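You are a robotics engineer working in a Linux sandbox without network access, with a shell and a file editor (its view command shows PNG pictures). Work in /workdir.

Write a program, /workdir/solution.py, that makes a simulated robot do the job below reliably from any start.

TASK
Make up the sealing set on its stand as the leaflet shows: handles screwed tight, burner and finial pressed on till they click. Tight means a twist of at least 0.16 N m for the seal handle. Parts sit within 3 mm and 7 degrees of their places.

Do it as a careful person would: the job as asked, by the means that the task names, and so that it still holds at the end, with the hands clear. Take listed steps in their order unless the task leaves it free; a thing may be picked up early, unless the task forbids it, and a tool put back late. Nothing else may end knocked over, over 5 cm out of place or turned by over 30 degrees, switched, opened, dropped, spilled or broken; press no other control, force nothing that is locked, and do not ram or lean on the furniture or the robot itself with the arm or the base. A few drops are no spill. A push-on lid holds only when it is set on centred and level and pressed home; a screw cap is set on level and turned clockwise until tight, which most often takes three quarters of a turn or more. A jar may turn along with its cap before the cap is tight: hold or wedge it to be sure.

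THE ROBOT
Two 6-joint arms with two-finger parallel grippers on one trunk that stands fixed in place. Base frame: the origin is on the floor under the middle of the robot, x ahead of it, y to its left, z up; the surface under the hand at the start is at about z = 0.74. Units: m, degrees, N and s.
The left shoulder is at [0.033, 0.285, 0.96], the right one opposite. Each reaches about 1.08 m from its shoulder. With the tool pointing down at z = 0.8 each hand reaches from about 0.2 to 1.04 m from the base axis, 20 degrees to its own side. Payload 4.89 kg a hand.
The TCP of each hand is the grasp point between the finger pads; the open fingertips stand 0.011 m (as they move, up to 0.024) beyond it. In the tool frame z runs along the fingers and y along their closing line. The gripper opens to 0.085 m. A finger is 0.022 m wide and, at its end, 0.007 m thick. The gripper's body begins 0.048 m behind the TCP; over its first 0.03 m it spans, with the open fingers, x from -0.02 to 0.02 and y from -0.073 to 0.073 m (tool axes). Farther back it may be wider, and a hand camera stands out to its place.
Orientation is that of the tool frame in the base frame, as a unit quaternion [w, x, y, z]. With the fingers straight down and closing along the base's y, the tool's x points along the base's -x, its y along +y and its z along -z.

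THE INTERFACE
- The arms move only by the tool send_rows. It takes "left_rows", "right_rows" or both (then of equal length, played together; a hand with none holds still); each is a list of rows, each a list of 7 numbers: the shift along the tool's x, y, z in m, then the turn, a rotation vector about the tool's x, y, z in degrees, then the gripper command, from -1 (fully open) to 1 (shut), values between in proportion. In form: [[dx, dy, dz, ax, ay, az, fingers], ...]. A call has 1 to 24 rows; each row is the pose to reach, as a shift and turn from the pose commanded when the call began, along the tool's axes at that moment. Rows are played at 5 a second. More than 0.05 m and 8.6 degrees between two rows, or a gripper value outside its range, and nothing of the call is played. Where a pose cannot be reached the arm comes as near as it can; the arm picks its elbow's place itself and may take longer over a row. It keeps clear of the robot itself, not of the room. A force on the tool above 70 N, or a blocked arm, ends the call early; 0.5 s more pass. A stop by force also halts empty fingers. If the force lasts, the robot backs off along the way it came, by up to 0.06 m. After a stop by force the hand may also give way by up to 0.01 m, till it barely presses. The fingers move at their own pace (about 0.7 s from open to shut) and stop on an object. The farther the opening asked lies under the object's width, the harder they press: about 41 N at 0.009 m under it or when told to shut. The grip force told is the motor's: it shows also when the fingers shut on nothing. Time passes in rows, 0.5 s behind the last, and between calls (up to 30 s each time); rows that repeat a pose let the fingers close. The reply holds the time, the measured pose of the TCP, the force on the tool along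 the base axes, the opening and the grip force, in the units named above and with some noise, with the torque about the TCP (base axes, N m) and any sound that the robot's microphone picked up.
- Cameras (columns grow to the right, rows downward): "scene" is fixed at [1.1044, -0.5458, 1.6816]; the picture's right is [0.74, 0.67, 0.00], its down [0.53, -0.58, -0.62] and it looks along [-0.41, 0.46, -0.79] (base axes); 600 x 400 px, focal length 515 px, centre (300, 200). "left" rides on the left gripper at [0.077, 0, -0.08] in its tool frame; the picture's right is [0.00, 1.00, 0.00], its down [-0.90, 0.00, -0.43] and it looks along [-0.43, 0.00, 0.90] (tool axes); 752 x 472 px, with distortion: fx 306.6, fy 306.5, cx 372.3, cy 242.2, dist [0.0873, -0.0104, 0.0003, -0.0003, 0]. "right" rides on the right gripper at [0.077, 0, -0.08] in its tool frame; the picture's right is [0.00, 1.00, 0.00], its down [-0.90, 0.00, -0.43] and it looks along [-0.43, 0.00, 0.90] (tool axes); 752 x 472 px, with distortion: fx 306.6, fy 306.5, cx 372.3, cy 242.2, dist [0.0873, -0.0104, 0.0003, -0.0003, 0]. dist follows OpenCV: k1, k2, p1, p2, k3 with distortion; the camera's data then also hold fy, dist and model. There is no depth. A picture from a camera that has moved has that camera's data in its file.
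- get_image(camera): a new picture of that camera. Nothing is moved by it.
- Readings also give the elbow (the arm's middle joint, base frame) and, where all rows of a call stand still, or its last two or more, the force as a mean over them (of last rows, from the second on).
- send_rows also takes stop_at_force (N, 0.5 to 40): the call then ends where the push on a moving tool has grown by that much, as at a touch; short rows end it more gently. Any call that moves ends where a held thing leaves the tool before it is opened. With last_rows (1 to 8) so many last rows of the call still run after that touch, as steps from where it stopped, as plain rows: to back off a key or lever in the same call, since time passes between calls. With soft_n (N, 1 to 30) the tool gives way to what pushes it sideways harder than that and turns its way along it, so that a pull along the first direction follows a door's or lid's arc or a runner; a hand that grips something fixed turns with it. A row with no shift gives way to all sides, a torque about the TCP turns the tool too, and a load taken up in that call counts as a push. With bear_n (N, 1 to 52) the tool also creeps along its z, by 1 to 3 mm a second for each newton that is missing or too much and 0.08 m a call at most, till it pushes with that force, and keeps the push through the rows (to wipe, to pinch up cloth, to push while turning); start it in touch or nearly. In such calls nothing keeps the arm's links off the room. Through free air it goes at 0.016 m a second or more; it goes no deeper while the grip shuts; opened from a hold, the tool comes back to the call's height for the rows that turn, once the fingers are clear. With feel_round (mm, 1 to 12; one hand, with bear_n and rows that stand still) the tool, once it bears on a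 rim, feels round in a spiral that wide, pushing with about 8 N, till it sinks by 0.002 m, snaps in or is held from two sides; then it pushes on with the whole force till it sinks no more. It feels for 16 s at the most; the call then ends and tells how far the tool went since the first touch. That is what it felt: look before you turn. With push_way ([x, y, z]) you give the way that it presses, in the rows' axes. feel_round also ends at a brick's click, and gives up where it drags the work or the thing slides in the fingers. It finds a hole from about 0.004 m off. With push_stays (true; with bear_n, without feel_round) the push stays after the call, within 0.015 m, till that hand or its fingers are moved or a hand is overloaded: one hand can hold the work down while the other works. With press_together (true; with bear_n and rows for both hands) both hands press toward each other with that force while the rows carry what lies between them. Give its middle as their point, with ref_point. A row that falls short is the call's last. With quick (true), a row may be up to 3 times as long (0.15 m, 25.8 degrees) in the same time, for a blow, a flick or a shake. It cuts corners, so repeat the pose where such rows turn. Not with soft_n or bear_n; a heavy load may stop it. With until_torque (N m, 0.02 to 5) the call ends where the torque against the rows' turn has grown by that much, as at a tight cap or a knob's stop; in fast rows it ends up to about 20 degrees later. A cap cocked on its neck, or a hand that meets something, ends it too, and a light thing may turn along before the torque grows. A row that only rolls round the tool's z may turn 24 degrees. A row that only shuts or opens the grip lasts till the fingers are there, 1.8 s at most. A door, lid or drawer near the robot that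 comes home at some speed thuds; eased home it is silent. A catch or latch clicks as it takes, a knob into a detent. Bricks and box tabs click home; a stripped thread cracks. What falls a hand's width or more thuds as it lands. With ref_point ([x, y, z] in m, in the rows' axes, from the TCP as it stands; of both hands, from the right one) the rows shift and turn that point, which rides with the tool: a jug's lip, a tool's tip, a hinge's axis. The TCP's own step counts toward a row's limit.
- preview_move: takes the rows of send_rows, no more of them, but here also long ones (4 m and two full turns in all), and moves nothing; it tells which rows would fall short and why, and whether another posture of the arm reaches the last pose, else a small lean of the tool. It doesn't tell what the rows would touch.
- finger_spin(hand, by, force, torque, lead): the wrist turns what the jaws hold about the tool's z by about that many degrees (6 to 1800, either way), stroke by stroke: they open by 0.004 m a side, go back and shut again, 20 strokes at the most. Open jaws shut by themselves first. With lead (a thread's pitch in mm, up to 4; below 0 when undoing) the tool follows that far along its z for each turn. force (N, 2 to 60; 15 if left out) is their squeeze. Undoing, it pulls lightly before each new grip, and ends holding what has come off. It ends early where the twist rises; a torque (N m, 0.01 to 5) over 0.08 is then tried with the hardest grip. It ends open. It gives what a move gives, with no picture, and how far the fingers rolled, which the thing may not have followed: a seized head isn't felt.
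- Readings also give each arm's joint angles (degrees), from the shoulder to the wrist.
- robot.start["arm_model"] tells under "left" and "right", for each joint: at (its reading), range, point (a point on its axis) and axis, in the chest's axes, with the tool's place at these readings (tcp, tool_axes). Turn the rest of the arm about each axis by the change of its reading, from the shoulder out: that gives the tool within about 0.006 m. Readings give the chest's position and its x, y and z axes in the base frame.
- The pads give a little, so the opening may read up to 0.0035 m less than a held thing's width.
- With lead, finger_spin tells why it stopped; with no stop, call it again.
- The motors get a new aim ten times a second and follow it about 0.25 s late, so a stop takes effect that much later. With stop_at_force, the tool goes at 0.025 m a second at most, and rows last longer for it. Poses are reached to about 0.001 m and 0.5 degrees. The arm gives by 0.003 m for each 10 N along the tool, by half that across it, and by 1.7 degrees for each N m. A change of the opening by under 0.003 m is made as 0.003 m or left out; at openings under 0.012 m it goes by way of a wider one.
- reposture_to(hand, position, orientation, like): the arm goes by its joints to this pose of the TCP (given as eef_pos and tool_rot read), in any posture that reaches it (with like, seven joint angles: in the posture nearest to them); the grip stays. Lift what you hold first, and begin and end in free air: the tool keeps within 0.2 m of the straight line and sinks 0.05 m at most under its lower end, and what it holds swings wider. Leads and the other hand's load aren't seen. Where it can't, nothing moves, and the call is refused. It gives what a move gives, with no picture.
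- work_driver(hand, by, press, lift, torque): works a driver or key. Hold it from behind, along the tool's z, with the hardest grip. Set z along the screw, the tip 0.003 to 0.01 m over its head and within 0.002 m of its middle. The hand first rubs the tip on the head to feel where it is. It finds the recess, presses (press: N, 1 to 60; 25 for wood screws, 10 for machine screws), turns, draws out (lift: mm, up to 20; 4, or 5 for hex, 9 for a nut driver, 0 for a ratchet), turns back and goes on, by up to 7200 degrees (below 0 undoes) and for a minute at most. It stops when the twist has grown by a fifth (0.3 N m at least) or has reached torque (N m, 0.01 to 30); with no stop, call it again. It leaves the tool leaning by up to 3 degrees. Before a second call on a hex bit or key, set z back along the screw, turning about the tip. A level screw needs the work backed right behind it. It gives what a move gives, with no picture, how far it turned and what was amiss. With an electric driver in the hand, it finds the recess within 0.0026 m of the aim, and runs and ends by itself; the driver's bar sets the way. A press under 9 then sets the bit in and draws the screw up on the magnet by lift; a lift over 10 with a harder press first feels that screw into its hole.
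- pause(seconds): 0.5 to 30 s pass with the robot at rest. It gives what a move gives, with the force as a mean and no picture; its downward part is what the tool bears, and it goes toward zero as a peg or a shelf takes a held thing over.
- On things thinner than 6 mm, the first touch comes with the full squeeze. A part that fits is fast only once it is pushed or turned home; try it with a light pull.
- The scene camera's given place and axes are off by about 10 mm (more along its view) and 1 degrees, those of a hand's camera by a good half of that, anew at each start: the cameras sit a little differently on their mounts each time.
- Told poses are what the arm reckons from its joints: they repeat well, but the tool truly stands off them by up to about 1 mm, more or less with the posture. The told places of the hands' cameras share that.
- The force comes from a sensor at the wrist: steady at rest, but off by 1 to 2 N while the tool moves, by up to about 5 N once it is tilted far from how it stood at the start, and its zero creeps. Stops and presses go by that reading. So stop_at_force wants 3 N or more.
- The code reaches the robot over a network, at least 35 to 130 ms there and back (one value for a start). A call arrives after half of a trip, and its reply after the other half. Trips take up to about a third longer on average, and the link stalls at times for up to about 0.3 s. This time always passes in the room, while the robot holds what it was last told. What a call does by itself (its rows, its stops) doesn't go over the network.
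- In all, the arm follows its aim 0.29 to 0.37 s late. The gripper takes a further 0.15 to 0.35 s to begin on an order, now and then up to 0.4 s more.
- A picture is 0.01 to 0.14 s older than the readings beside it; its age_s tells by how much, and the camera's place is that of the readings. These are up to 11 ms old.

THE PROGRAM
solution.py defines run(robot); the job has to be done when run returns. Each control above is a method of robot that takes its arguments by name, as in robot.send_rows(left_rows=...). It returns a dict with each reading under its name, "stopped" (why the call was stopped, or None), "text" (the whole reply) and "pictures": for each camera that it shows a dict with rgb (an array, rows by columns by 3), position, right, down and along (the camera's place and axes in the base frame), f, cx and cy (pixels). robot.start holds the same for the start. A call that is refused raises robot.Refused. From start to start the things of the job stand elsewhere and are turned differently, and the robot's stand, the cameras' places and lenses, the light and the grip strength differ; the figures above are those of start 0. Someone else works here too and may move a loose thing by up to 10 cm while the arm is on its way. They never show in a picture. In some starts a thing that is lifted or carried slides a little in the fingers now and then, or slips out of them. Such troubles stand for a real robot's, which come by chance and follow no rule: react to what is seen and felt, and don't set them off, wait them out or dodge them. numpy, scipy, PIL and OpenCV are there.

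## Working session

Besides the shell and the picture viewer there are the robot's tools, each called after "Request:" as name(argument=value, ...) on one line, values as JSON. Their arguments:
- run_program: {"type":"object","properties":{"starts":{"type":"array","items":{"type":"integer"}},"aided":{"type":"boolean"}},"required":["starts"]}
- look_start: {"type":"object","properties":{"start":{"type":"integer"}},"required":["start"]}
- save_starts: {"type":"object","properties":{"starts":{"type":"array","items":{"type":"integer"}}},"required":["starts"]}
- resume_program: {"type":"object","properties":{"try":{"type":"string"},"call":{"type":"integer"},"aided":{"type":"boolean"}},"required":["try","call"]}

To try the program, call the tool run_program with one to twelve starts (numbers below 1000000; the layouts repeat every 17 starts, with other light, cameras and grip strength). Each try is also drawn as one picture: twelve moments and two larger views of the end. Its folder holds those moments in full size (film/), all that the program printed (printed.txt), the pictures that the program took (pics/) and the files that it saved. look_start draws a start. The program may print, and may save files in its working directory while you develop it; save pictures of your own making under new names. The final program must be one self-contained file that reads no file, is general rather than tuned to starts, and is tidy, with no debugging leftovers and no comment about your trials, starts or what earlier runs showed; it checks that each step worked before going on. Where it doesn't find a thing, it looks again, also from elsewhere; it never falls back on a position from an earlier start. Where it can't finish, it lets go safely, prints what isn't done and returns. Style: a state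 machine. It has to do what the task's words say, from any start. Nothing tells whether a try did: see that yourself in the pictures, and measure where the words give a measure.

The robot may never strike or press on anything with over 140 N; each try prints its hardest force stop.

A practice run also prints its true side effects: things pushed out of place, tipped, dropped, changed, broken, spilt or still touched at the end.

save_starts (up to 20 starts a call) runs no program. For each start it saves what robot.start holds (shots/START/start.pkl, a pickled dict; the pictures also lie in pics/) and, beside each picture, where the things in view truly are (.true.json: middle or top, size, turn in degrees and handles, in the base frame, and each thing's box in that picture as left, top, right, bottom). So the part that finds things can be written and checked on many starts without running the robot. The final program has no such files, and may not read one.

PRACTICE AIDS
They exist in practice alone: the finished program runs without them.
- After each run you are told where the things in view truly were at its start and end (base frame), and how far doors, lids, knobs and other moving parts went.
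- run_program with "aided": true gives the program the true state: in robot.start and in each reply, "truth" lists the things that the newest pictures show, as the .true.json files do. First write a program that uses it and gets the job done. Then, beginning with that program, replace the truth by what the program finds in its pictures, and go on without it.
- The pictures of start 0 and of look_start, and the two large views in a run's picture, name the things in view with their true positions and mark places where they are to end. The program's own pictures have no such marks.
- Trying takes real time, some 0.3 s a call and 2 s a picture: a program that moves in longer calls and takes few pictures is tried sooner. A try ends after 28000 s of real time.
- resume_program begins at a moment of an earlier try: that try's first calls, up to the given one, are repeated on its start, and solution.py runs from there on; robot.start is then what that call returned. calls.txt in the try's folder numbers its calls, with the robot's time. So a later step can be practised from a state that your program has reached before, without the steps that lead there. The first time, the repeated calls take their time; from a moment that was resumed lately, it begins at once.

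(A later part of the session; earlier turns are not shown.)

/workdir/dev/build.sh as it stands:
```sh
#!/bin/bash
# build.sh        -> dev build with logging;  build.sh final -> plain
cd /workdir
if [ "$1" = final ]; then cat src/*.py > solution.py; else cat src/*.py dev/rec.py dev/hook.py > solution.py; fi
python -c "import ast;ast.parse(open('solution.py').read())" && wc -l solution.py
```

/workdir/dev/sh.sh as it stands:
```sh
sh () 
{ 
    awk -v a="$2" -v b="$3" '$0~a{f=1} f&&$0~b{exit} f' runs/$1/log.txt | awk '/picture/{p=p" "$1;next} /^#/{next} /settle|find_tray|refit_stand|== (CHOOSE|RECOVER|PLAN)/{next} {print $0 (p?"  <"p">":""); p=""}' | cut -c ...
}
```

```bash
cd /workdir; grep -n -B6 "== CHECK .handle" runs/019_start24/log.txt | cut -c1-150; grep -n -B6 "== CHECK .handle 1" runs/016_start21/log.txt runs/016_start23/log.txt runs/015_start3/log.txt | cut -c1-170
```

```text
328-#162 t=342.0 send_r r 1 {} p=[689.7 -59.8 863.5] F=[0.4, 0.2, 0.5] T=[-0.06, 0.05, -0.01] w=27.3/44.5
329-#163 t=344.9 send_r r 16 {'until_torque': 0.1} p=[689.8 -59.7 862.8] F=[-0.5, -1.0, 0.4] T=[-0.01, -0.07, -0.2] w=27.6/45.3 stopped in row 12 (rig
330-#164 t=346.2 send_r r 3 {} p=[689.9 -59.6 862.8] F=[0.4, 0.0, -0.4] T=[0.04, -0.04, -0.01] w=27.6/45.0
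331-#165 t=347.6 send_r r 3 {} p=[689.7 -59.6 862.8] F=[-0.5, -0.2, -0.2] T=[0.01, 0.07, 0.23] w=27.6/44.8
332-#166 t=348.9 send_r r 1 {} p=[689.8 -59.6 862.8] F=[-0.1, -0.3, -0.4] T=[0.06, -0.02, 0.0] w=35.7/0.0
333-#167 t=350.7 send_r r 5 q p=[689.8 -59.6 903.3] F=[0.0, -0.7, -0.2] T=[0.1, 0.01, -0.01] w=35.7/0.1
334:== CHECK [handle 1] after call 167
--
386-#203 t=442.9 send_r r 16 {'until_torque': 0.1} p=[690.    3.2 862.4] F=[-0.2, -1.2, -0.1] T=[0.19, -0.07, -0.18] w=27.3/44.4 stopped in row 9 (rig
387-#204 t=444.3 send_r r 3 {} p=[689.8   3.3 862.3] F=[-0.3, -0.3, 0.1] T=[0.19, 0.05, -0.01] w=27.3/44.7
388-#205 t=445.7 send_r r 3 {} p=[690.    3.1 862.4] F=[-0.5, 0.1, 0.0] T=[0.26, 0.13, 0.19] w=27.3/44.5
389-#206 t=447.1 send_r r 3 {} p=[690.    3.  862.4] F=[0.3, -0.6, -0.1] T=[0.05, 0.04, 0.27] w=27.3/44.7
390-#207 t=448.5 send_r r 1 {} p=[690.    3.  862.4] F=[0.6, -0.5, -0.1] T=[0.08, 0.08, -0.02] w=36.0/0.0
391-#208 t=450.3 send_r r 5 q p=[689.8   2.8 902.1] F=[0.4, -0.6, -0.5] T=[0.1, 0.05, -0.03] w=36.0/0.1
392:== CHECK [handle 2] after call 208
--
465-#255 t=575.1 send_r r 1 {} p=[689.8  64.  867.1] F=[0.4, -0.4, 0.7] T=[-0.01, 0.03, -0.01] w=26.7/45.3
466-#256 t=577.5 send_r r 16 {'until_torque': 0.1} p=[689.7  64.2 866.7] F=[-0.6, 0.8, 0.6] T=[-0.01, -0.07, -0.44] w=27.3/44.8 stopped in row 10 (rig
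467-#257 t=578.9 send_r r 3 {} p=[689.6  64.  866.8] F=[0.7, -0.9, -0.3] T=[-0.02, 0.0, -0.01] w=27.3/45.1
468-#258 t=580.3 send_r r 3 {} p=[689.5  64.3 866.8] F=[0.4, -0.8, 0.0] T=[0.09, 0.06, 0.24] w=27.3/44.7
469-#259 t=581.6 send_r r 1 {} p=[689.5  64.3 866.8] F=[0.3, -0.6, -0.1] T=[0.08, 0.03, -0.03] w=35.7/0.0
470-#260 t=583.2 send_r r 4 q p=[689.6  64.4 902.1] F=[0.2, -0.2, -0.3] T=[0.03, 0.02, -0.03] w=35.7/0.0
471:== CHECK [handle 3] after call 260
runs/016_start21/log.txt-299-#151 t=315.2 send_r r 1 {} p=[ 653.3 -197.   864.4] F=[0.4, -1.2, 0.7] T=[0.16, 0.07, 0.0] w=27.3/37.9
runs/016_start21/log.txt-300-#152 t=317.6 send_r r 16 {'until_torque': 0.1} p=[ 653.  -196.8  864. ] F=[0.3, -1.2, 0.4] T=[0.13, 0.06, -0.27] w=27.3/37.1 stopped in row 9
runs/016_start21/log.txt-301-#153 t=319.0 send_r r 3 {} p=[ 653.  -196.9  864. ] F=[-0.4, -1.1, 0.1] T=[0.07, 0.0, 0.0] w=27.3/37.7
runs/016_start21/log.txt-302-#154 t=320.4 send_r r 3 {} p=[ 653.  -196.7  864. ] F=[0.3, -0.4, 0.6] T=[0.14, 0.02, 0.35] w=27.3/37.8
runs/016_start21/log.txt-303-#155 t=321.8 send_r r 1 {} p=[ 653.  -196.7  864. ] F=[0.1, -0.8, 0.5] T=[0.12, 0.02, 0.0] w=36.0/0.0
runs/016_start21/log.txt-304-#156 t=323.4 send_r r 4 q p=[ 652.8 -196.4  902.6] F=[0.2, -0.5, -0.1] T=[0.07, 0.03, -0.01] w=36.0/0.1
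runs/016_start21/log.txt:305:== CHECK [handle 1] after call 156
--
runs/016_start23/log.txt-297-#150 t=301.9 send_r r 1 {} p=[ 705.7 -129.1  863.1] F=[-0.3, 0.1, 0.0] T=[0.05, -0.01, 0.0] w=27.2/47.0
runs/016_start23/log.txt-298-#151 t=304.2 send_r r 16 {'until_torque': 0.1} p=[ 705.4 -129.2  862.6] F=[0.5, 0.2, -0.2] T=[0.07, 0.07, -0.36] w=27.2/46.6 stopped in row 1
runs/016_start23/log.txt-299-#152 t=305.5 send_r r 3 {} p=[ 705.6 -129.3  862.6] F=[0.2, 0.0, -0.5] T=[-0.03, 0.0, -0.01] w=27.2/46.5
runs/016_start23/log.txt-300-#153 t=306.8 send_r r 3 {} p=[ 705.4 -129.1  862.6] F=[-0.6, 0.7, -0.5] T=[0.06, 0.06, 0.34] w=27.2/46.5
runs/016_start23/log.txt-301-#154 t=308.1 send_r r 1 {} p=[ 705.4 -129.1  862.6] F=[0.0, -0.1, -0.7] T=[0.01, -0.01, -0.02] w=36.0/0.0
runs/016_start23/log.txt-302-#155 t=309.8 send_r r 5 q p=[ 705.4 -129.4  902.9] F=[-0.3, -0.4, -0.1] T=[0.06, -0.05, -0.02] w=36.0/0.1
runs/016_start23/log.txt:303:== CHECK [handle 1] after call 155
--
runs/015_start3/log.txt-293-#151 t=290.9 send_r r 1 {} p=[ 680.7 -128.3  862.9] F=[-0.8, 0.9, 0.1] T=[-0.11, -0.13, 0.04] w=27.3/41.9
runs/015_start3/log.txt-294-#152 t=293.3 send_r r 16 {'until_torque': 0.1} p=[ 680.6 -127.9  862.5] F=[-0.8, 1.2, 0.1] T=[-0.02, -0.06, -0.31] w=27.3/42.0 stopped in row 
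runs/015_start3/log.txt-295-#153 t=294.6 send_r r 3 {} p=[ 680.7 -127.9  862.5] F=[0.0, 0.5, 0.2] T=[-0.2, -0.1, 0.05] w=27.3/41.9
runs/015_start3/log.txt-296-#154 t=295.9 send_r r 3 {} p=[ 680.6 -127.7  862.5] F=[-1.1, 1.1, 0.0] T=[-0.04, -0.11, 0.4] w=27.3/41.9
runs/015_start3/log.txt-297-#155 t=297.3 send_r r 1 {} p=[ 680.6 -127.8  862.5] F=[-0.6, 0.3, -0.3] T=[-0.05, -0.1, 0.03] w=34.7/0.0
runs/015_start3/log.txt-298-#156 t=299.0 send_r r 5 q p=[ 680.7 -127.8  902.9] F=[-0.4, 0.7, -0.4] T=[-0.11, -0.05, 0.02] w=34.7/0.1
runs/015_start3/log.txt:299:== CHECK [handle 1] after call 156
```

```bash
cd /workdir && dev/build.sh
```

```text
2253 solution.py
```

Request:
run_program(starts=[1003,1004,1005,1007,1008,1009,1010,1011,1012,1013,1014,1017])

```text
start 1003: the program ran to its end; ended at 898 s after 441 calls; force stops 0; side effects: none; picture: runs/022_start1003/film.png
truly, at the start (base frame, m): sealing stand middle [0.759, -0.035, 0.777], turned -167.0 degrees; seal die middle [0.786, -0.354, 0.769], turned 94.0 degrees; seal ferrule middle [0.72, -0.352, 0.751], turned 88.0 degrees; seal die middle [0.788, -0.294, 0.769], turned 83.0 degrees; seal ferrule middle [0.706, -0.282, 0.751], turned -107.0 degrees; seal die middle [0.79, -0.234, 0.769], turned 91.0 degrees; seal ferrule middle [0.744, -0.245, 0.751], turned -104.0 degrees; spirit lamp middle [0.685, 0.187, 0.769], turned 176.0 degrees; lamp snuffer middle [0.711, 0.305, 0.758], turned 85.0 degrees; ribbon spool middle [0.798, 0.304, 0.753], turned -4.0 degrees; ribbon spool middle [0.778, 0.176, 0.753], turned 85.0 degrees; wax baton middle [0.64, 0.312, 0.79], turned 85.0 degrees; wax baton middle [0.633, 0.229, 0.79], turned 85.0 degrees; wax baton middle [0.629, 0.187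, 0.79], turned 85.0 degrees; wax baton middle [0.637, 0.271, 0.79], turned 85.0 degrees; seal handle middle [0.652, -0.349, 0.779], turned 88.0 degrees
truly, at the end (base frame, m): sealing stand middle [0.759, -0.035, 0.777], turned -167.0 degrees; seal die middle [0.744, -0.085, 0.778], turned 100.0 degrees; seal ferrule middle [0.744, -0.084, 0.786], turned 97.0 degrees; seal die middle [0.804, -0.071, 0.778], turned 100.0 degrees; seal ferrule middle [0.864, -0.057, 0.786], turned -103.0 degrees; seal die middle [0.865, -0.057, 0.778], turned 101.0 degrees; seal ferrule middle [0.804, -0.071, 0.786], turned -102.0 degrees; spirit lamp middle [0.678, -0.099, 0.778], turned 159.0 degrees; lamp snuffer middle [0.678, -0.098, 0.821], turned 53.0 degrees; ribbon spool middle [0.663, -0.013, 0.776], turned -98.0 degrees; ribbon spool middle [0.663, -0.013, 0.793], turned 53.0 degrees; wax baton middle [0.845, 0.037, 0.799], turned 14.0 degrees; wax baton middle [0.805, 0.027, 0.799], turned 13.0 degrees; wax baton middle [0.764, 0.018, 0.799], turned 103.0 degrees; wax baton middle [0.722, 0.008, 0.799], turned 103.0 degrees; seal handle middle [0.804, -0.071, 0.826], turned -100.0 degrees
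The sealing set is made up.
time 897.8 calls 441

start 1004: the program ran to its end; ended at 952 s after 433 calls; force stops 0; side effects: none; picture: runs/022_start1004/film.png
truly, at the start (base frame, m): sealing stand middle [0.677, -0.092, 0.777], turned 0.0 degrees; seal die middle [0.745, -0.428, 0.769], turned 97.0 degrees; seal ferrule middle [0.679, -0.429, 0.751], turned 91.0 degrees; seal die middle [0.743, -0.368, 0.769], turned 86.0 degrees; seal ferrule middle [0.677, -0.369, 0.751], turned 91.0 degrees; seal die middle [0.742, -0.308, 0.769], turned 94.0 degrees; seal ferrule middle [0.676, -0.309, 0.751], turned 91.0 degrees; spirit lamp middle [0.663, 0.102, 0.769], turned 93.0 degrees; lamp snuffer middle [0.642, 0.227, 0.758], turned 91.0 degrees; ribbon spool middle [0.721, 0.176, 0.753], turned 91.0 degrees; ribbon spool middle [0.734, 0.303, 0.748], turned 25.0 degrees; wax baton middle [0.571, 0.227, 0.79], turned 91.0 degrees; wax baton middle [0.573, 0.143, 0.79], turned 91.0 degrees; wax baton middle [0.574, 0.101, 0.79], turned 91.0 degrees; wax baton middle [0.572, 0.185, 0.79], turned 91.0 degrees; seal handle middle [0.611, -0.431, 0.779], turned 91.0 degrees
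truly, at the end (base frame, m): sealing stand middle [0.677, -0.092, 0.777], turned 0.0 degrees; seal die middle [0.703, -0.047, 0.778], turned 88.0 degrees; seal ferrule middle [0.579, -0.048, 0.786], turned 139.0 degrees; seal die middle [0.579, -0.048, 0.778], turned 88.0 degrees; seal die middle [0.641, -0.047, 0.778], turned 88.0 degrees; seal ferrule middle [0.641, -0.047, 0.786], turned 103.0 degrees; spirit lamp middle [0.772, -0.049, 0.778], turned 79.0 degrees; lamp snuffer middle [0.772, -0.049, 0.821], turned 62.0 degrees; ribbon spool middle [0.766, -0.134, 0.776], turned 77.0 degrees; ribbon spool middle [0.765, -0.134, 0.793], turned -96.0 degrees; wax baton middle [0.619, -0.143, 0.799], turned -180.0 degrees; wax baton middle [0.577, -0.143, 0.799], turned -179.0 degrees; wax baton middle [0.661, -0.142, 0.799], turned 91.0 degrees; wax baton middle [0.704, -0.142, 0.799], turned 91.0 degrees; seal handle middle [0.579, -0.048, 0.826], turned -72.0 degrees; seal handle middle [0.703, -0.047, 0.826], turned 123.0 degrees
The sealing set is made up.
time 951.8 calls 433

start 1005: the program ran to its end; ended at 947 s after 438 calls; force stops 0; side effects: none; picture: runs/022_start1005/film.png
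truly, at the start (base frame, m): sealing stand middle [0.723, -0.044, 0.777], turned 73.0 degrees; seal die middle [0.718, -0.375, 0.769], turned 83.0 degrees; seal ferrule middle [0.654, -0.36, 0.751], turned 77.0 degrees; seal die middle [0.731, -0.317, 0.769], turned 72.0 degrees; seal ferrule middle [0.646, -0.293, 0.751], turned -13.0 degrees; seal die middle [0.745, -0.258, 0.769], turned 80.0 degrees; seal ferrule middle [0.68, -0.243, 0.751], turned 77.0 degrees; spirit lamp middle [0.738, 0.157, 0.769], turned -43.0 degrees; lamp snuffer middle [0.778, 0.285, 0.758], turned 77.0 degrees; ribbon spool middle [0.843, 0.216, 0.753], turned 77.0 degrees; ribbon spool middle [0.827, 0.149, 0.753], turned 77.0 degrees; wax baton middle [0.709, 0.302, 0.79], turned 77.0 degrees; wax baton middle [0.691, 0.22, 0.79], turned 77.0 degrees; wax baton middle [0.681, 0.179, 0.79], turned 77.0 degrees; wax baton middle [0.7, 0.261, 0.79], turned 77.0 degrees; seal handle middle [0.587, -0.345, 0.779], turned 77.0 degrees
truly, at the end (base frame, m): sealing stand middle [0.723, -0.044, 0.777], turned 73.0 degrees; seal die middle [0.651, -0.124, 0.778], turned 70.0 degrees; seal ferrule middle [0.687, -0.006, 0.786], turned 90.0 degrees; seal die middle [0.688, -0.005, 0.778], turned 70.0 degrees; seal ferrule middle [0.652, -0.124, 0.786], turned -12.0 degrees; seal die middle [0.67, -0.065, 0.778], turned 70.0 degrees; seal ferrule middle [0.669, -0.065, 0.786], turned 76.0 degrees; spirit lamp middle [0.71, 0.058, 0.778], turned -49.0 degrees; lamp snuffer middle [0.71, 0.059, 0.821], turned 60.0 degrees; ribbon spool middle [0.79, 0.028, 0.776], turned 75.0 degrees; ribbon spool middle [0.79, 0.029, 0.793], turned 75.0 degrees; wax baton middle [0.742, -0.153, 0.799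], turned -17.0 degrees; wax baton middle [0.755, -0.113, 0.799], turned -107.0 degrees; wax baton middle [0.766, -0.074, 0.799], turned -17.0 degrees; wax baton middle [0.778, -0.034, 0.799], turned -17.0 degrees; seal handle middle [0.67, -0.065, 0.826], turned -102.0 degrees
The sealing set is made up.
time 947.0 calls 438

start 1007: the program ran to its end; ended at 948 s after 459 calls; force stops 0; side effects: none; picture: runs/022_start1007/film.png
truly, at the start (base frame, m): sealing stand middle [0.717, -0.11, 0.777], turned 78.0 degrees; seal die middle [0.728, -0.436, 0.769], turned 86.0 degrees; seal ferrule middle [0.663, -0.424, 0.751], turned 80.0 degrees; seal die middle [0.738, -0.377, 0.769], turned 75.0 degrees; seal ferrule middle [0.673, -0.365, 0.751], turned 80.0 degrees; seal die middle [0.749, -0.318, 0.769], turned 83.0 degrees; seal ferrule middle [0.71, -0.299, 0.751], turned -34.0 degrees; spirit lamp middle [0.735, 0.108, 0.769], turned 80.0 degrees; lamp snuffer middle [0.756, 0.227, 0.758], turned 80.0 degrees; ribbon spool middle [0.891, 0.283, 0.748], turned -173.0 degrees; ribbon spool middle [0.811, 0.093, 0.753], turned 80.0 degrees; wax baton middle [0.686, 0.24, 0.79], turned 80.0 degrees; wax baton middle [0.671, 0.157, 0.79], turned 80.0 degrees; wax baton middle [0.664, 0.116, 0.79], turned 80.0 degrees; wax baton middle [0.679, 0.199, 0.79], turned 80.0 degrees; seal handle middle [0.596, -0.412, 0.779], turned 80.0 degrees
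truly, at the end (base frame, m): sealing stand middle [0.717, -0.11, 0.777], turned 78.0 degrees; seal die middle [0.678, -0.075, 0.778], turned 166.0 degrees; seal ferrule middle [0.654, -0.197, 0.786], turned 96.0 degrees; seal die middle [0.666, -0.136, 0.778], turned 76.0 degrees; seal ferrule middle [0.666, -0.135, 0.786], turned 94.0 degrees; seal die middle [0.653, -0.196, 0.778], turned 76.0 degrees; seal ferrule middle [0.678, -0.075, 0.786], turned -79.0 degrees; spirit lamp middle [0.695, -0.009, 0.778], turned 83.0 degrees; lamp snuffer middle [0.694, -0.009, 0.821], turned 53.0 degrees; ribbon spool middle [0.777, -0.032, 0.776], turned 116.0 degrees; ribbon spool middle [0.777, -0.032, 0.793], turned 68.0 degrees; wax baton middle [0.754, -0.176, 0.799], turned 78.0 degrees; wax baton middle [0.746, -0.217, 0.799], turned -11.0 degrees; wax baton middle [0.763, -0.136, 0.799], turned 168.0 degrees; wax baton middle [0.771, -0.093, 0.799], turned 168.0 degrees; seal handle middle [0.653, -0.196, 0.826], turned -98.0 degrees
die 3, GRASP: the right arm was stopped on its way
The sealing set is made up.
time 947.9 calls 459

start 1008: the program ran to its end; ended at 1281 s after 614 calls; force stops 0; side effects: none; picture: runs/022_start1008/film.png
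truly, at the start (base frame, m): sealing stand middle [0.807, -0.044, 0.777], turned -163.0 degrees; seal die middle [0.898, -0.337, 0.769], turned 107.0 degrees; seal ferrule middle [0.833, -0.35, 0.751], turned 101.0 degrees; seal die middle [0.886, -0.278, 0.769], turned 96.0 degrees; seal ferrule middle [0.821, -0.291, 0.751], turned 101.0 degrees; seal die middle [0.886, -0.211, 0.769], turned 105.0 degrees; seal ferrule middle [0.785, -0.225, 0.751], turned -158.0 degrees; spirit lamp middle [0.709, 0.173, 0.769], turned 101.0 degrees; lamp snuffer middle [0.686, 0.291, 0.758], turned 101.0 degrees; ribbon spool middle [0.811, 0.418, 0.748], turned -10.0 degrees; ribbon spool middle [0.786, 0.186, 0.753], turned 101.0 degrees; wax baton middle [0.616, 0.279, 0.79], turned 101.0 degrees; wax baton middle [0.632, 0.196, 0.79], turned 101.0 degrees; wax baton middle [0.64, 0.155, 0.79], turned 101.0 degrees; wax baton middle [0.624, 0.237, 0.79], turned 101.0 degrees; seal handle middle [0.766, -0.363, 0.779], turned 101.0 degrees
truly, at the end (base frame, m): sealing stand middle [0.807, -0.044, 0.777], turned -163.0 degrees; seal die middle [0.796, -0.094, 0.778], turned 104.0 degrees; seal ferrule middle [0.855, -0.076, 0.786], turned 116.0 degrees; seal die middle [0.914, -0.058, 0.778], turned 105.0 degrees; seal ferrule middle [0.914, -0.058, 0.786], turned 101.0 degrees; seal die middle [0.855, -0.076, 0.778], turned 104.0 degrees; seal ferrule middle [0.795, -0.095, 0.786], turned -159.0 degrees; spirit lamp middle [0.73, -0.112, 0.778], turned 88.0 degrees; lamp snuffer middle [0.73, -0.112, 0.821], turned 74.0 degrees; ribbon spool middle [0.711, -0.029, 0.776], turned -52.0 degrees; ribbon spool middle [0.711, -0.029, 0.793], turned 73.0 degrees; wax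 baton middle [0.888, 0.033, 0.799], turned -163.0 degrees; wax baton middle [0.847, 0.021, 0.799], turned -163.0 degrees; wax baton middle [0.809, 0.008, 0.799], turned 107.0 degrees; wax baton middle [0.768, -0.003, 0.799], turned 107.0 degrees; seal handle middle [0.855, -0.076, 0.826], turned -86.0 degrees
burner, GRASP: the fingers shut to 0 mm, not on the part
The sealing set is made up.
time 1280.8 calls 614

start 1009: the program ran to its end; ended at 895 s after 428 calls; force stops 0; side effects: none; picture: runs/022_start1009/film.png
truly, at the start (base frame, m): sealing stand middle [0.761, -0.037, 0.777], turned 83.0 degrees; seal die middle [0.755, -0.365, 0.769], turned 85.0 degrees; seal ferrule middle [0.691, -0.352, 0.751], turned 79.0 degrees; seal die middle [0.76, -0.232, 0.769], turned -151.0 degrees; seal ferrule middle [0.702, -0.294, 0.751], turned 79.0 degrees; seal die middle [0.805, -0.233, 0.769], turned -103.0 degrees; seal ferrule middle [0.714, -0.235, 0.751], turned 79.0 degrees; spirit lamp middle [0.772, 0.179, 0.769], turned 79.0 degrees; lamp snuffer middle [0.795, 0.297, 0.758], turned 79.0 degrees; ribbon spool middle [0.949, 0.352, 0.748], turned 33.0 degrees; ribbon spool middle [0.848, 0.162, 0.753], turned 79.0 degrees; wax baton middle [0.725, 0.311, 0.79], turned 79.0 degrees; wax baton middle [0.709, 0.229, 0.79], turned 79.0 degrees; wax baton middle [0.701, 0.187, 0.79], turned 79.0 degrees; wax baton middle [0.717, 0.27, 0.79], turned 79.0 degrees; seal handle middle [0.624, -0.339, 0.779], turned 79.0 degrees
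truly, at the end (base frame, m): sealing stand middle [0.761, -0.037, 0.777], turned 83.0 degrees; seal die middle [0.705, -0.129, 0.778], turned 81.0 degrees; seal ferrule middle [0.72, -0.006, 0.786], turned 98.0 degrees; seal die middle [0.72, -0.006, 0.778], turned 171.0 degrees; seal ferrule middle [0.706, -0.129, 0.786], turned 86.0 degrees; seal die middle [0.713, -0.068, 0.778], turned -99.0 degrees; seal ferrule middle [0.713, -0.067, 0.786], turned 100.0 degrees; spirit lamp middle [0.729, 0.061, 0.778], turned 42.0 degrees; lamp snuffer middle [0.73, 0.061, 0.821], turned 57.0 degrees; ribbon spool middle [0.814, 0.045, 0.776], turned 2.0 degrees; ribbon spool middle [0.814, 0.045, 0.793], turned 72.0 degrees; wax baton middle [0.799, -0.142, 0.799], turned -7.0 degrees; wax baton middle [0.805, -0.1, 0.799], turned -97.0 degrees; wax baton middle [0.81, -0.058, 0.799], turned -7.0 degrees; wax baton middle [0.815, -0.017, 0.799], turned -7.0 degrees; seal handle middle [0.713, -0.068, 0.826], turned -114.0 degrees
The sealing set is made up.
time 895.1 calls 428

start 1010: the program ran to its end; ended at 987 s after 460 calls; force stops 0; side effects: none; picture: runs/022_start1010/film.png
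truly, at the start (base frame, m): sealing stand middle [0.735, 0.039, 0.777], turned 90.0 degrees; seal die middle [0.82, -0.279, 0.769], turned 97.0 degrees; seal ferrule middle [0.754, -0.281, 0.751], turned 91.0 degrees; seal die middle [0.818, -0.219, 0.769], turned 86.0 degrees; seal ferrule middle [0.745, -0.194, 0.751], turned -91.0 degrees; seal die middle [0.817, -0.159, 0.769], turned 94.0 degrees; seal ferrule middle [0.767, -0.146, 0.751], turned -170.0 degrees; spirit lamp middle [0.719, 0.255, 0.769], turned 91.0 degrees; lamp snuffer middle [0.716, 0.375, 0.758], turned 91.0 degrees; ribbon spool middle [0.795, 0.324, 0.753], turned 91.0 degrees; ribbon spool middle [0.797, 0.255, 0.753], turned 91.0 degrees; wax baton middle [0.645, 0.375, 0.79], turned 91.0 degrees; wax baton middle [0.647, 0.291, 0.79], turned 91.0 degrees; wax baton middle [0.648, 0.249, 0.79], turned 91.0 degrees; wax baton middle [0.646, 0.333, 0.79], turned 91.0 degrees; seal handle middle [0.686, -0.283, 0.779], turned 91.0 degrees
truly, at the end (base frame, m): sealing stand middle [0.735, 0.039, 0.777], turned 90.0 degrees; seal die middle [0.69, 0.003, 0.778], turned 87.0 degrees; seal die middle [0.69, 0.065, 0.778], turned 87.0 degrees; seal ferrule middle [0.689, 0.003, 0.786], turned -137.0 degrees; seal die middle [0.689, -0.059, 0.778], turned 87.0 degrees; seal ferrule middle [0.69, 0.065, 0.786], turned -172.0 degrees; spirit lamp middle [0.692, 0.133, 0.778], turned 47.0 degrees; lamp snuffer middle [0.691, 0.134, 0.821], turned 62.0 degrees; ribbon spool middle [0.777, 0.127, 0.776], turned 76.0 degrees; ribbon spool middle [0.777, 0.127, 0.793], turned 78.0 degrees; wax baton middle [0.785, -0.061, 0.799], turned 0.0 degrees; wax baton middle [0.785, -0.019, 0.799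], turned 90.0 degrees; wax baton middle [0.785, 0.023, 0.799], turned 0.0 degrees; wax baton middle [0.785, 0.066, 0.799], turned 0.0 degrees; seal handle middle [0.689, -0.059, 0.826], turned -101.0 degrees; seal handle middle [0.69, 0.003, 0.826], turned -87.0 degrees
handle 3, APPROACH: there is no room for the right arm
red spool, GRASP: the fingers shut to 0 mm, not on the part
The sealing set is made up.
time 987.1 calls 460

start 1011: the program ran to its end; ended at 1040 s after 490 calls; force stops 0; side effects: none; picture: runs/022_start1011/film.png
truly, at the start (base frame, m): sealing stand middle [0.771, 0.259, 0.777], turned 20.0 degrees; seal die middle [0.858, -0.056, 0.769], turned 111.0 degrees; seal ferrule middle [0.794, -0.073, 0.751], turned 105.0 degrees; seal die middle [0.843, 0.002, 0.769], turned 100.0 degrees; seal ferrule middle [0.779, -0.015, 0.751], turned 105.0 degrees; seal die middle [0.828, 0.06, 0.769], turned 108.0 degrees; seal ferrule middle [0.764, 0.043, 0.751], turned 105.0 degrees; spirit lamp middle [0.637, 0.441, 0.769], turned 105.0 degrees; lamp snuffer middle [0.607, 0.557, 0.758], turned 105.0 degrees; ribbon spool middle [0.724, 0.676, 0.748], turned -126.0 degrees; ribbon spool middle [0.713, 0.459, 0.753], turned 105.0 degrees; wax baton middle [0.538, 0.54, 0.79], turned 105.0 degrees; wax baton middle [0.559, 0.459, 0.79], turned 105.0 degrees; wax baton middle [0.57, 0.418, 0.79], turned 105.0 degrees; wax baton middle [0.549, 0.5, 0.79], turned 105.0 degrees; seal handle middle [0.728, -0.09, 0.779], turned 105.0 degrees
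truly, at the end (base frame, m): sealing stand middle [0.771, 0.259, 0.777], turned 20.0 degrees; seal die middle [0.78, 0.31, 0.778], turned -163.0 degrees; seal ferrule middle [0.722, 0.289, 0.786], turned 137.0 degrees; seal die middle [0.722, 0.289, 0.778], turned 107.0 degrees; seal ferrule middle [0.78, 0.31, 0.786], turned 116.0 degrees; seal die middle [0.664, 0.267, 0.778], turned 107.0 degrees; seal ferrule middle [0.664, 0.267, 0.786], turned 101.0 degrees; spirit lamp middle [0.845, 0.331, 0.778], turned 95.0 degrees; lamp snuffer middle [0.845, 0.331, 0.821], turned 81.0 degrees; ribbon spool middle [0.869, 0.249, 0.776], turned -166.0 degrees; ribbon spool middle [0.868, 0.249, 0.793], turned 70.0 degrees; wax baton middle [0.694, 0.177, 0.799], turned -69.0 degrees; wax baton middle [0.734, 0.192, 0.799], turned 21.0 degrees; wax baton middle [0.773, 0.207, 0.799], turned 110.0 degrees; wax baton middle [0.813, 0.22, 0.799], turned 110.0 degrees; seal handle middle [0.664, 0.267, 0.826], turned -74.0 degrees
ferrule 3, GRASP: the fingers shut to 0 mm, not on the part
handle 3, GRASP: the left arm was stopped on its way
baton 1 (red), CARRY: the left arm was stopped on its way
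The sealing set is made up.
time 1039.9 calls 490

start 1012: the program ran to its end; ended at 1018 s after 462 calls; force stops 0; side effects: none; picture: runs/022_start1012/film.png
truly, at the start (base frame, m): sealing stand middle [0.793, 0.134, 0.777], turned -2.0 degrees; seal die middle [0.875, -0.141, 0.769], turned 107.0 degrees; seal ferrule middle [0.81, -0.153, 0.751], turned 101.0 degrees; seal die middle [0.864, -0.082, 0.769], turned 96.0 degrees; seal ferrule middle [0.799, -0.094, 0.751], turned 101.0 degrees; seal die middle [0.853, -0.023, 0.769], turned 104.0 degrees; seal ferrule middle [0.788, -0.035, 0.751], turned 101.0 degrees; spirit lamp middle [0.699, 0.367, 0.769], turned 18.0 degrees; lamp snuffer middle [0.669, 0.489, 0.758], turned 101.0 degrees; ribbon spool middle [0.755, 0.451, 0.753], turned 101.0 degrees; ribbon spool middle [0.768, 0.383, 0.753], turned 101.0 degrees; wax baton middle [0.599, 0.477, 0.79], turned 101.0 degrees; wax baton middle [0.614, 0.394, 0.79], turned 101.0 degrees; wax baton middle [0.622, 0.353, 0.79], turned 101.0 degrees; wax baton middle [0.606, 0.435, 0.79], turned 101.0 degrees; seal handle middle [0.743, -0.166, 0.779], turned 101.0 degrees
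truly, at the end (base frame, m): sealing stand middle [0.793, 0.134, 0.777], turned -2.0 degrees; seal die middle [0.82, 0.178, 0.778], turned 176.0 degrees; seal ferrule middle [0.819, 0.177, 0.786], turned 111.0 degrees; seal die middle [0.758, 0.18, 0.778], turned 86.0 degrees; seal ferrule middle [0.757, 0.18, 0.786], turned 126.0 degrees; seal die middle [0.696, 0.182, 0.778], turned 86.0 degrees; seal ferrule middle [0.696, 0.181, 0.786], turned 65.0 degrees; spirit lamp middle [0.889, 0.174, 0.778], turned 16.0 degrees; lamp snuffer middle [0.888, 0.174, 0.821], turned 83.0 degrees; ribbon spool middle [0.879, 0.089, 0.776], turned 59.0 degrees; ribbon spool middle [0.879, 0.089, 0.793], turned 63.0 degrees; wax baton middle [0.692, 0.087, 0.799], turned -2.0 degrees; wax baton middle [0.733, 0.085, 0.799], turned -2.0 degrees; wax baton middle [0.775, 0.084, 0.799], turned 88.0 degrees; wax baton middle [0.816, 0.083, 0.799], turned 88.0 degrees; seal handle middle [0.758, 0.18, 0.826], turned -84.0 degrees
The sealing set is made up.
time 1018.1 calls 462

start 1013: the program ran to its end; ended at 1046 s after 490 calls; force stops 0; side effects: none; picture: runs/022_start1013/film.png
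truly, at the start (base frame, m): sealing stand middle [0.695, -0.08, 0.777], turned 83.0 degrees; seal die middle [0.721, -0.411, 0.769], turned 89.0 degrees; seal ferrule middle [0.655, -0.402, 0.751], turned 83.0 degrees; seal die middle [0.728, -0.351, 0.769], turned 78.0 degrees; seal ferrule middle [0.689, -0.316, 0.751], turned -21.0 degrees; seal die middle [0.735, -0.291, 0.769], turned 86.0 degrees; seal ferrule middle [0.791, -0.237, 0.746], turned 87.0 degrees; spirit lamp middle [0.685, 0.126, 0.769], turned 172.0 degrees; lamp snuffer middle [0.714, 0.258, 0.758], turned 82.0 degrees; ribbon spool middle [0.784, 0.194, 0.753], turned 82.0 degrees; ribbon spool middle [0.796, 0.254, 0.753], turned 91.0 degrees; wax baton middle [0.644, 0.269, 0.79], turned 82.0 degrees; wax baton middle [0.632, 0.186, 0.79], turned 82.0 degrees; wax baton middle [0.626, 0.144, 0.79], turned 82.0 degrees; wax baton middle [0.638, 0.227, 0.79], turned 82.0 degrees; seal handle middle [0.588, -0.394, 0.779], turned 83.0 degrees
truly, at the end (base frame, m): sealing stand middle [0.695, -0.08, 0.777], turned 83.0 degrees; seal die middle [0.654, -0.049, 0.778], turned 80.0 degrees; seal ferrule middle [0.646, -0.109, 0.786], turned 121.0 degrees; seal die middle [0.646, -0.11, 0.778], turned 82.0 degrees; seal ferrule middle [0.638, -0.171, 0.786], turned -18.0 degrees; seal die middle [0.638, -0.172, 0.778], turned 80.0 degrees; seal ferrule middle [0.653, -0.049, 0.786], turned 14.0 degrees; spirit lamp middle [0.664, 0.019, 0.778], turned 180.0 degrees; lamp snuffer middle [0.665, 0.019, 0.821], turned 58.0 degrees; ribbon spool middle [0.748, 0.003, 0.776], turned 36.0 degrees; ribbon spool middle [0.748, 0.003, 0.793], turned 8.0 degrees; wax baton middle [0.732, -0.185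, 0.799], turned -7.0 degrees; wax baton middle [0.738, -0.143, 0.799], turned 83.0 degrees; wax baton middle [0.743, -0.102, 0.799], turned -8.0 degrees; wax baton middle [0.747, -0.059, 0.799], turned -7.0 degrees; seal handle middle [0.638, -0.172, 0.826], turned -95.0 degrees
ferrule 3, CARRY: the right arm was stopped on its way
handle 2, CARRY: the right arm was stopped on its way
The sealing set is made up.
time 1045.6 calls 490

start 1014: the program ran to its end; ended at 1040 s after 469 calls; force stops 0; side effects: none; picture: runs/022_start1014/film.png
truly, at the start (base frame, m): sealing stand middle [0.741, -0.044, 0.777], turned 24.0 degrees; seal die middle [0.753, -0.356, 0.769], turned 96.0 degrees; seal ferrule middle [0.687, -0.356, 0.751], turned 90.0 degrees; seal die middle [0.753, -0.296, 0.769], turned 85.0 degrees; seal ferrule middle [0.687, -0.296, 0.751], turned 90.0 degrees; seal die middle [0.753, -0.236, 0.769], turned 93.0 degrees; seal ferrule middle [0.687, -0.236, 0.751], turned 90.0 degrees; spirit lamp middle [0.666, 0.181, 0.769], turned 90.0 degrees; lamp snuffer middle [0.666, 0.301, 0.758], turned 90.0 degrees; ribbon spool middle [0.744, 0.248, 0.753], turned 90.0 degrees; ribbon spool middle [0.747, 0.364, 0.748], turned 24.0 degrees; wax baton middle [0.595, 0.302, 0.79], turned 90.0 degrees; wax baton middle [0.595, 0.218, 0.79], turned 90.0 degrees; wax baton middle [0.595, 0.176, 0.79], turned 90.0 degrees; wax baton middle [0.595, 0.26, 0.79], turned 90.0 degrees; seal handle middle [0.619, -0.356, 0.779], turned 90.0 degrees
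truly, at the end (base frame, m): sealing stand middle [0.741, -0.044, 0.777], turned 24.0 degrees; seal die middle [0.747, 0.008, 0.778], turned 111.0 degrees; seal ferrule middle [0.69, -0.018, 0.786], turned 112.0 degrees; seal die middle [0.69, -0.018, 0.778], turned 111.0 degrees; seal ferrule middle [0.746, 0.008, 0.786], turned 136.0 degrees; seal die middle [0.634, -0.043, 0.778], turned 111.0 degrees; seal ferrule middle [0.634, -0.044, 0.786], turned 112.0 degrees; spirit lamp middle [0.809, 0.033, 0.778], turned 84.0 degrees; lamp snuffer middle [0.808, 0.033, 0.821], turned 69.0 degrees; ribbon spool middle [0.839, -0.047, 0.776], turned 69.0 degrees; ribbon spool middle [0.839, -0.047, 0.793], turned 92.0 degrees; wax baton middle [0.709, -0.113, 0.799], turned 24.0 degrees; wax baton middle [0.671, -0.131, 0.799], turned 24.0 degrees; wax baton middle [0.748, -0.096, 0.799], turned 115.0 degrees; wax baton middle [0.785, -0.079, 0.799], turned 115.0 degrees; seal handle middle [0.634, -0.043, 0.826], turned -89.0 degrees
handle 3, APPROACH: the part is not where it was
The sealing set is made up.
time 1039.9 calls 469

start 1017: the program ran to its end; ended at 848 s after 429 calls; force stops 0; side effects: none; picture: runs/022_start1017/film.png
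truly, at the start (base frame, m): sealing stand middle [0.746, -0.068, 0.777], turned 90.0 degrees; seal die middle [0.813, -0.393, 0.769], turned 96.0 degrees; seal ferrule middle [0.747, -0.393, 0.751], turned 90.0 degrees; seal die middle [0.813, -0.333, 0.769], turned 85.0 degrees; seal ferrule middle [0.747, -0.333, 0.751], turned 90.0 degrees; seal die middle [0.751, -0.28, 0.769], turned -171.0 degrees; seal ferrule middle [0.634, -0.222, 0.746], turned -7.0 degrees; spirit lamp middle [0.723, 0.144, 0.769], turned 90.0 degrees; lamp snuffer middle [0.723, 0.264, 0.758], turned 90.0 degrees; ribbon spool middle [0.801, 0.211, 0.753], turned 90.0 degrees; ribbon spool middle [0.88, 0.27, 0.748], turned -39.0 degrees; wax baton middle [0.652, 0.265, 0.79], turned 90.0 degrees; wax baton middle [0.652, 0.181, 0.79], turned 90.0 degrees; wax baton middle [0.652, 0.139, 0.79], turned 90.0 degrees; wax baton middle [0.652, 0.223, 0.79], turned 90.0 degrees; seal handle middle [0.68, -0.393, 0.779], turned 90.0 degrees
truly, at the end (base frame, m): sealing stand middle [0.746, -0.068, 0.777], turned 90.0 degrees; seal die middle [0.701, -0.042, 0.778], turned 88.0 degrees; seal ferrule middle [0.701, -0.105, 0.786], turned 126.0 degrees; seal die middle [0.701, -0.166, 0.778], turned 88.0 degrees; seal ferrule middle [0.701, -0.167, 0.786], turned 103.0 degrees; seal die middle [0.701, -0.104, 0.778], turned 178.0 degrees; seal ferrule middle [0.701, -0.042, 0.786], turned 80.0 degrees; spirit lamp middle [0.703, 0.025, 0.778], turned 106.0 degrees; lamp snuffer middle [0.703, 0.025, 0.821], turned 76.0 degrees; ribbon spool middle [0.788, 0.02, 0.776], turned 76.0 degrees; ribbon spool middle [0.788, 0.02, 0.793], turned -47.0 degrees; wax baton middle [0.797, -0.126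, 0.799], turned 90.0 degrees; wax baton middle [0.796, -0.168, 0.799], turned 0.0 degrees; wax baton middle [0.796, -0.083, 0.799], turned -180.0 degrees; wax baton middle [0.795, -0.041, 0.799], turned -180.0 degrees; seal handle middle [0.701, -0.042, 0.826], turned -84.0 degrees
The sealing set is made up.
time 847.6 calls 429
```

```bash
cd /workdir && cp -r src dev/src_022 && for d in runs/02[12]*; do echo $d snap $(grep -c "heard: snap" $d/log.txt) thud $(grep -c "thud" $d/log.txt) leant $(grep -c leant $d/log.txt) left $(grep -c "left the tool" $d/log.txt); done; . dev/sh.sh; W=160; sh 022_start1008 'PLAN .burner' 'CARRY .burner'; sh 022_start1010 'PLAN .handle 3' 'SCREW .handle 3'; sh 022_start1010 'PLAN .red spool' 'CARRY .red spool'; sh 022_start1011 'PLAN .ferrule 3' 'CARRY .ferrule 3'
```

```text
runs/021_start29 snap 2 thud 0 leant 0 left 0
runs/021_start30 snap 2 thud 0 leant 0 left 0
runs/021_start37 snap 2 thud 0 leant 0 left 1
runs/021_start39 snap 2 thud 0 leant 0 left 0
runs/022_start1003 snap 2 thud 0 leant 0 left 0
runs/022_start1004 snap 2 thud 0 leant 0 left 0
runs/022_start1005 snap 2 thud 0 leant 0 left 0
runs/022_start1007 snap 2 thud 0 leant 0 left 1
runs/022_start1008 snap 2 thud 0 leant 0 left 0
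runs/022_start1009 snap 2 thud 0 leant 0 left 0
runs/022_start1010 snap 2 thud 0 leant 0 left 0
runs/022_start1011 snap 2 thud 1 leant 0 left 2
runs/022_start1012 snap 2 thud 0 leant 0 left 0
runs/022_start1013 snap 2 thud 0 leant 0 left 2
runs/022_start1014 snap 2 thud 0 leant 0 left 0
runs/022_start1017 snap 2 thud 0 leant 0 left 0
   plan_step 0.8s: right cost 2.7 pitch 0 tip [0. 0. 4.] open 35.0 final True pick [662.55  70.07 740.  ] tilt 0.0 az 0 yaw 30.0 goal [ 729.38 -112.71  795.81] 
== APPROACH [burner] after call 431
== GRASP [burner] after call 433  < #433>
!!! burner, GRASP: the fingers shut to 0 mm, not on the part
== FIND [burner] after call 439
   fit_seated 0.1s: burner like 0.0 d=[ 0.05 -0.1   1.53] at [94.44 43.04 57.53]  < #441 #443 #445>
   search 14.0s missing {}
       burner [613.12  34.71 740.24] tilt 15.0 az 96 yaw 96.4
   fit_seated 0.1s: burner like 0.0 d=[0.34 0.18 0.37] at [94.07 42.85 56.37]  < #447 #449 #451>
   search 11.8s missing {}
       burner [612.78  37.93 737.  ] tilt 0.0 az 0 yaw 0.0
   plan_step 0.3s: right cost 4.9 pitch 0 tip [0. 0. 6.] open 35.0 final True pick [612.78  37.93 737.  ] tilt 0.0 az 0 yaw 30.0 goal [ 728.63 -113.08  795.49] 
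== APPROACH [burner] after call 451
== GRASP [burner] after call 453  < #453>
   plan_step 22.1s: right cost 13.0 pitch 45 tip [ 0.  0. 42.] open 36.7 final False pick [ 682.03 -140.04  755.65] tilt 86.0 az -14 yaw 54.2 goal [ 794.56 -240
== APPROACH [handle 3] after call 199
!!! handle 3, APPROACH: there is no room for the right arm
   plan_step 23.9s: left cost 13.6 pitch 90 tip [ 3.  0. 50.] open 36.7 final False pick [ 682.03 -140.04  755.65] tilt 86.0 az -14 yaw 54.2 goal [540.64 119.25
== APPROACH [handle 3] after call 200
== GRASP [handle 3] after call 203  < #203>
== CARRY [handle 3] after call 207
   fit_held 0.0s: d=[ 0.32  0.16 -1.49] turn=[-0.    0.07 -0.01] sup=(0.8680071234703064, 154)  < #209>
== SET_DOWN [handle 3] after call 209
   lower_to 0.0s: short 1.2 slid -1.4
   plan_step 16.7s: left cost 10.1 pitch 45 tip [ 3.  0. 52.] open 36.7 final False pick [540.64 119.25 750.65] tilt 86.0 az 0 yaw 0.0 goal [574.56 119.25 740. 
== APPROACH [handle 3] after call 213
== GRASP [handle 3] after call 215  < #215>
== CARRY [handle 3] after call 219
   fit_held 0.0s: d=[-0.25  0.27 -0.06] turn=[ 0.07 -0.05 -0.07] sup=(0.8687863945960999, 131)  < #221>
== SET_DOWN [handle 3] after call 221
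   lower_to 0.0s: short 0.8 slid -0.2
   plan_step 0.0s: left cost 0.2 pitch 0 tip [ 0.  0. 45.] open 35.1 final True pick [574.56 119.25 740.  ] tilt 0.0 az 0 yaw -15.0 goal [689.67  64.87 799.8 ] 
== APPROACH [handle 3] after call 225
== GRASP [handle 3] after call 227  < #227>
== CARRY [handle 3] after call 231
   fit_held 0.0s: d=[ 0.1   0.39 -0.68] turn=[-0.23  0.1  -0.  ] sup=(0.8934167623519897, 150)  < #233>
   fit_seated 0.0s: die like None d=[ 0.07 -0.16  0.  ] at [25.62 44.71 14.  ]
== INSERT [handle 3] after call 233
   lower_to 0.0s: short 0.5 slid -0.7
   plan_step 1.1s: left cost 1.5 pitch 0 tip [0. 0. 6.] open 51.0 final True pick [798.13 254.74 745.  ] tilt 0.0 az 0 yaw 0.0 goal [777.38 126.71 785.8 ] tilt 
== APPROACH [red spool] after call 328
== GRASP [red spool] after call 330  < #330>
!!! red spool, GRASP: the fingers shut to 0 mm, not on the part
== FIND [red spool] after call 336
   fit_seated 0.0s: red spool like 0.0 d=[-0.02 -0.17  0.24] at [ 87.83 -41.98  45.24]  < #338 #340 #342>
   search 0.3s missing {}
       red spool [805.64 329.41 745.  ] tilt 0.0 az 0 yaw 0.0
   plan_step 0.6s: left cost 1.4 pitch 0 tip [0. 0. 6.] open 51.0 final True pick [805.64 329.41 745.  ] tilt 0.0 az 0 yaw 0.0 goal [777.69 127.13 786.02] tilt 
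== APPROACH [red spool] after call 342
== GRASP [red spool] after call 344  < #344>
   plan_step 1.7s: left cost 4.6 pitch 0 tip [0. 0. 4.] open 30.0 final True pick [778.3  -15.36 745.  ] tilt 0.0 az 0 yaw -15.0 goal [780.03 310.43 779.56] til
== APPROACH [ferrule 3] after call 111
== GRASP [ferrule 3] after call 113  < #113>
!!! ferrule 3, GRASP: the fingers shut to 0 mm, not on the part
== FIND [ferrule 3] after call 119
   search 0.3s missing {}  < #121 #123 #125>
       ferrule [828.3   -2.23 745.  ] tilt 0.0 az 0 yaw 0.0
   plan_step 1.5s: left cost 4.6 pitch 0 tip [0. 0. 4.] open 30.0 final True pick [828.3   -2.23 745.  ] tilt 0.0 az 0 yaw -15.0 goal [780.03 310.43 779.56] til
== APPROACH [ferrule 3] after call 125
== GRASP [ferrule 3] after call 127  < #127>
```

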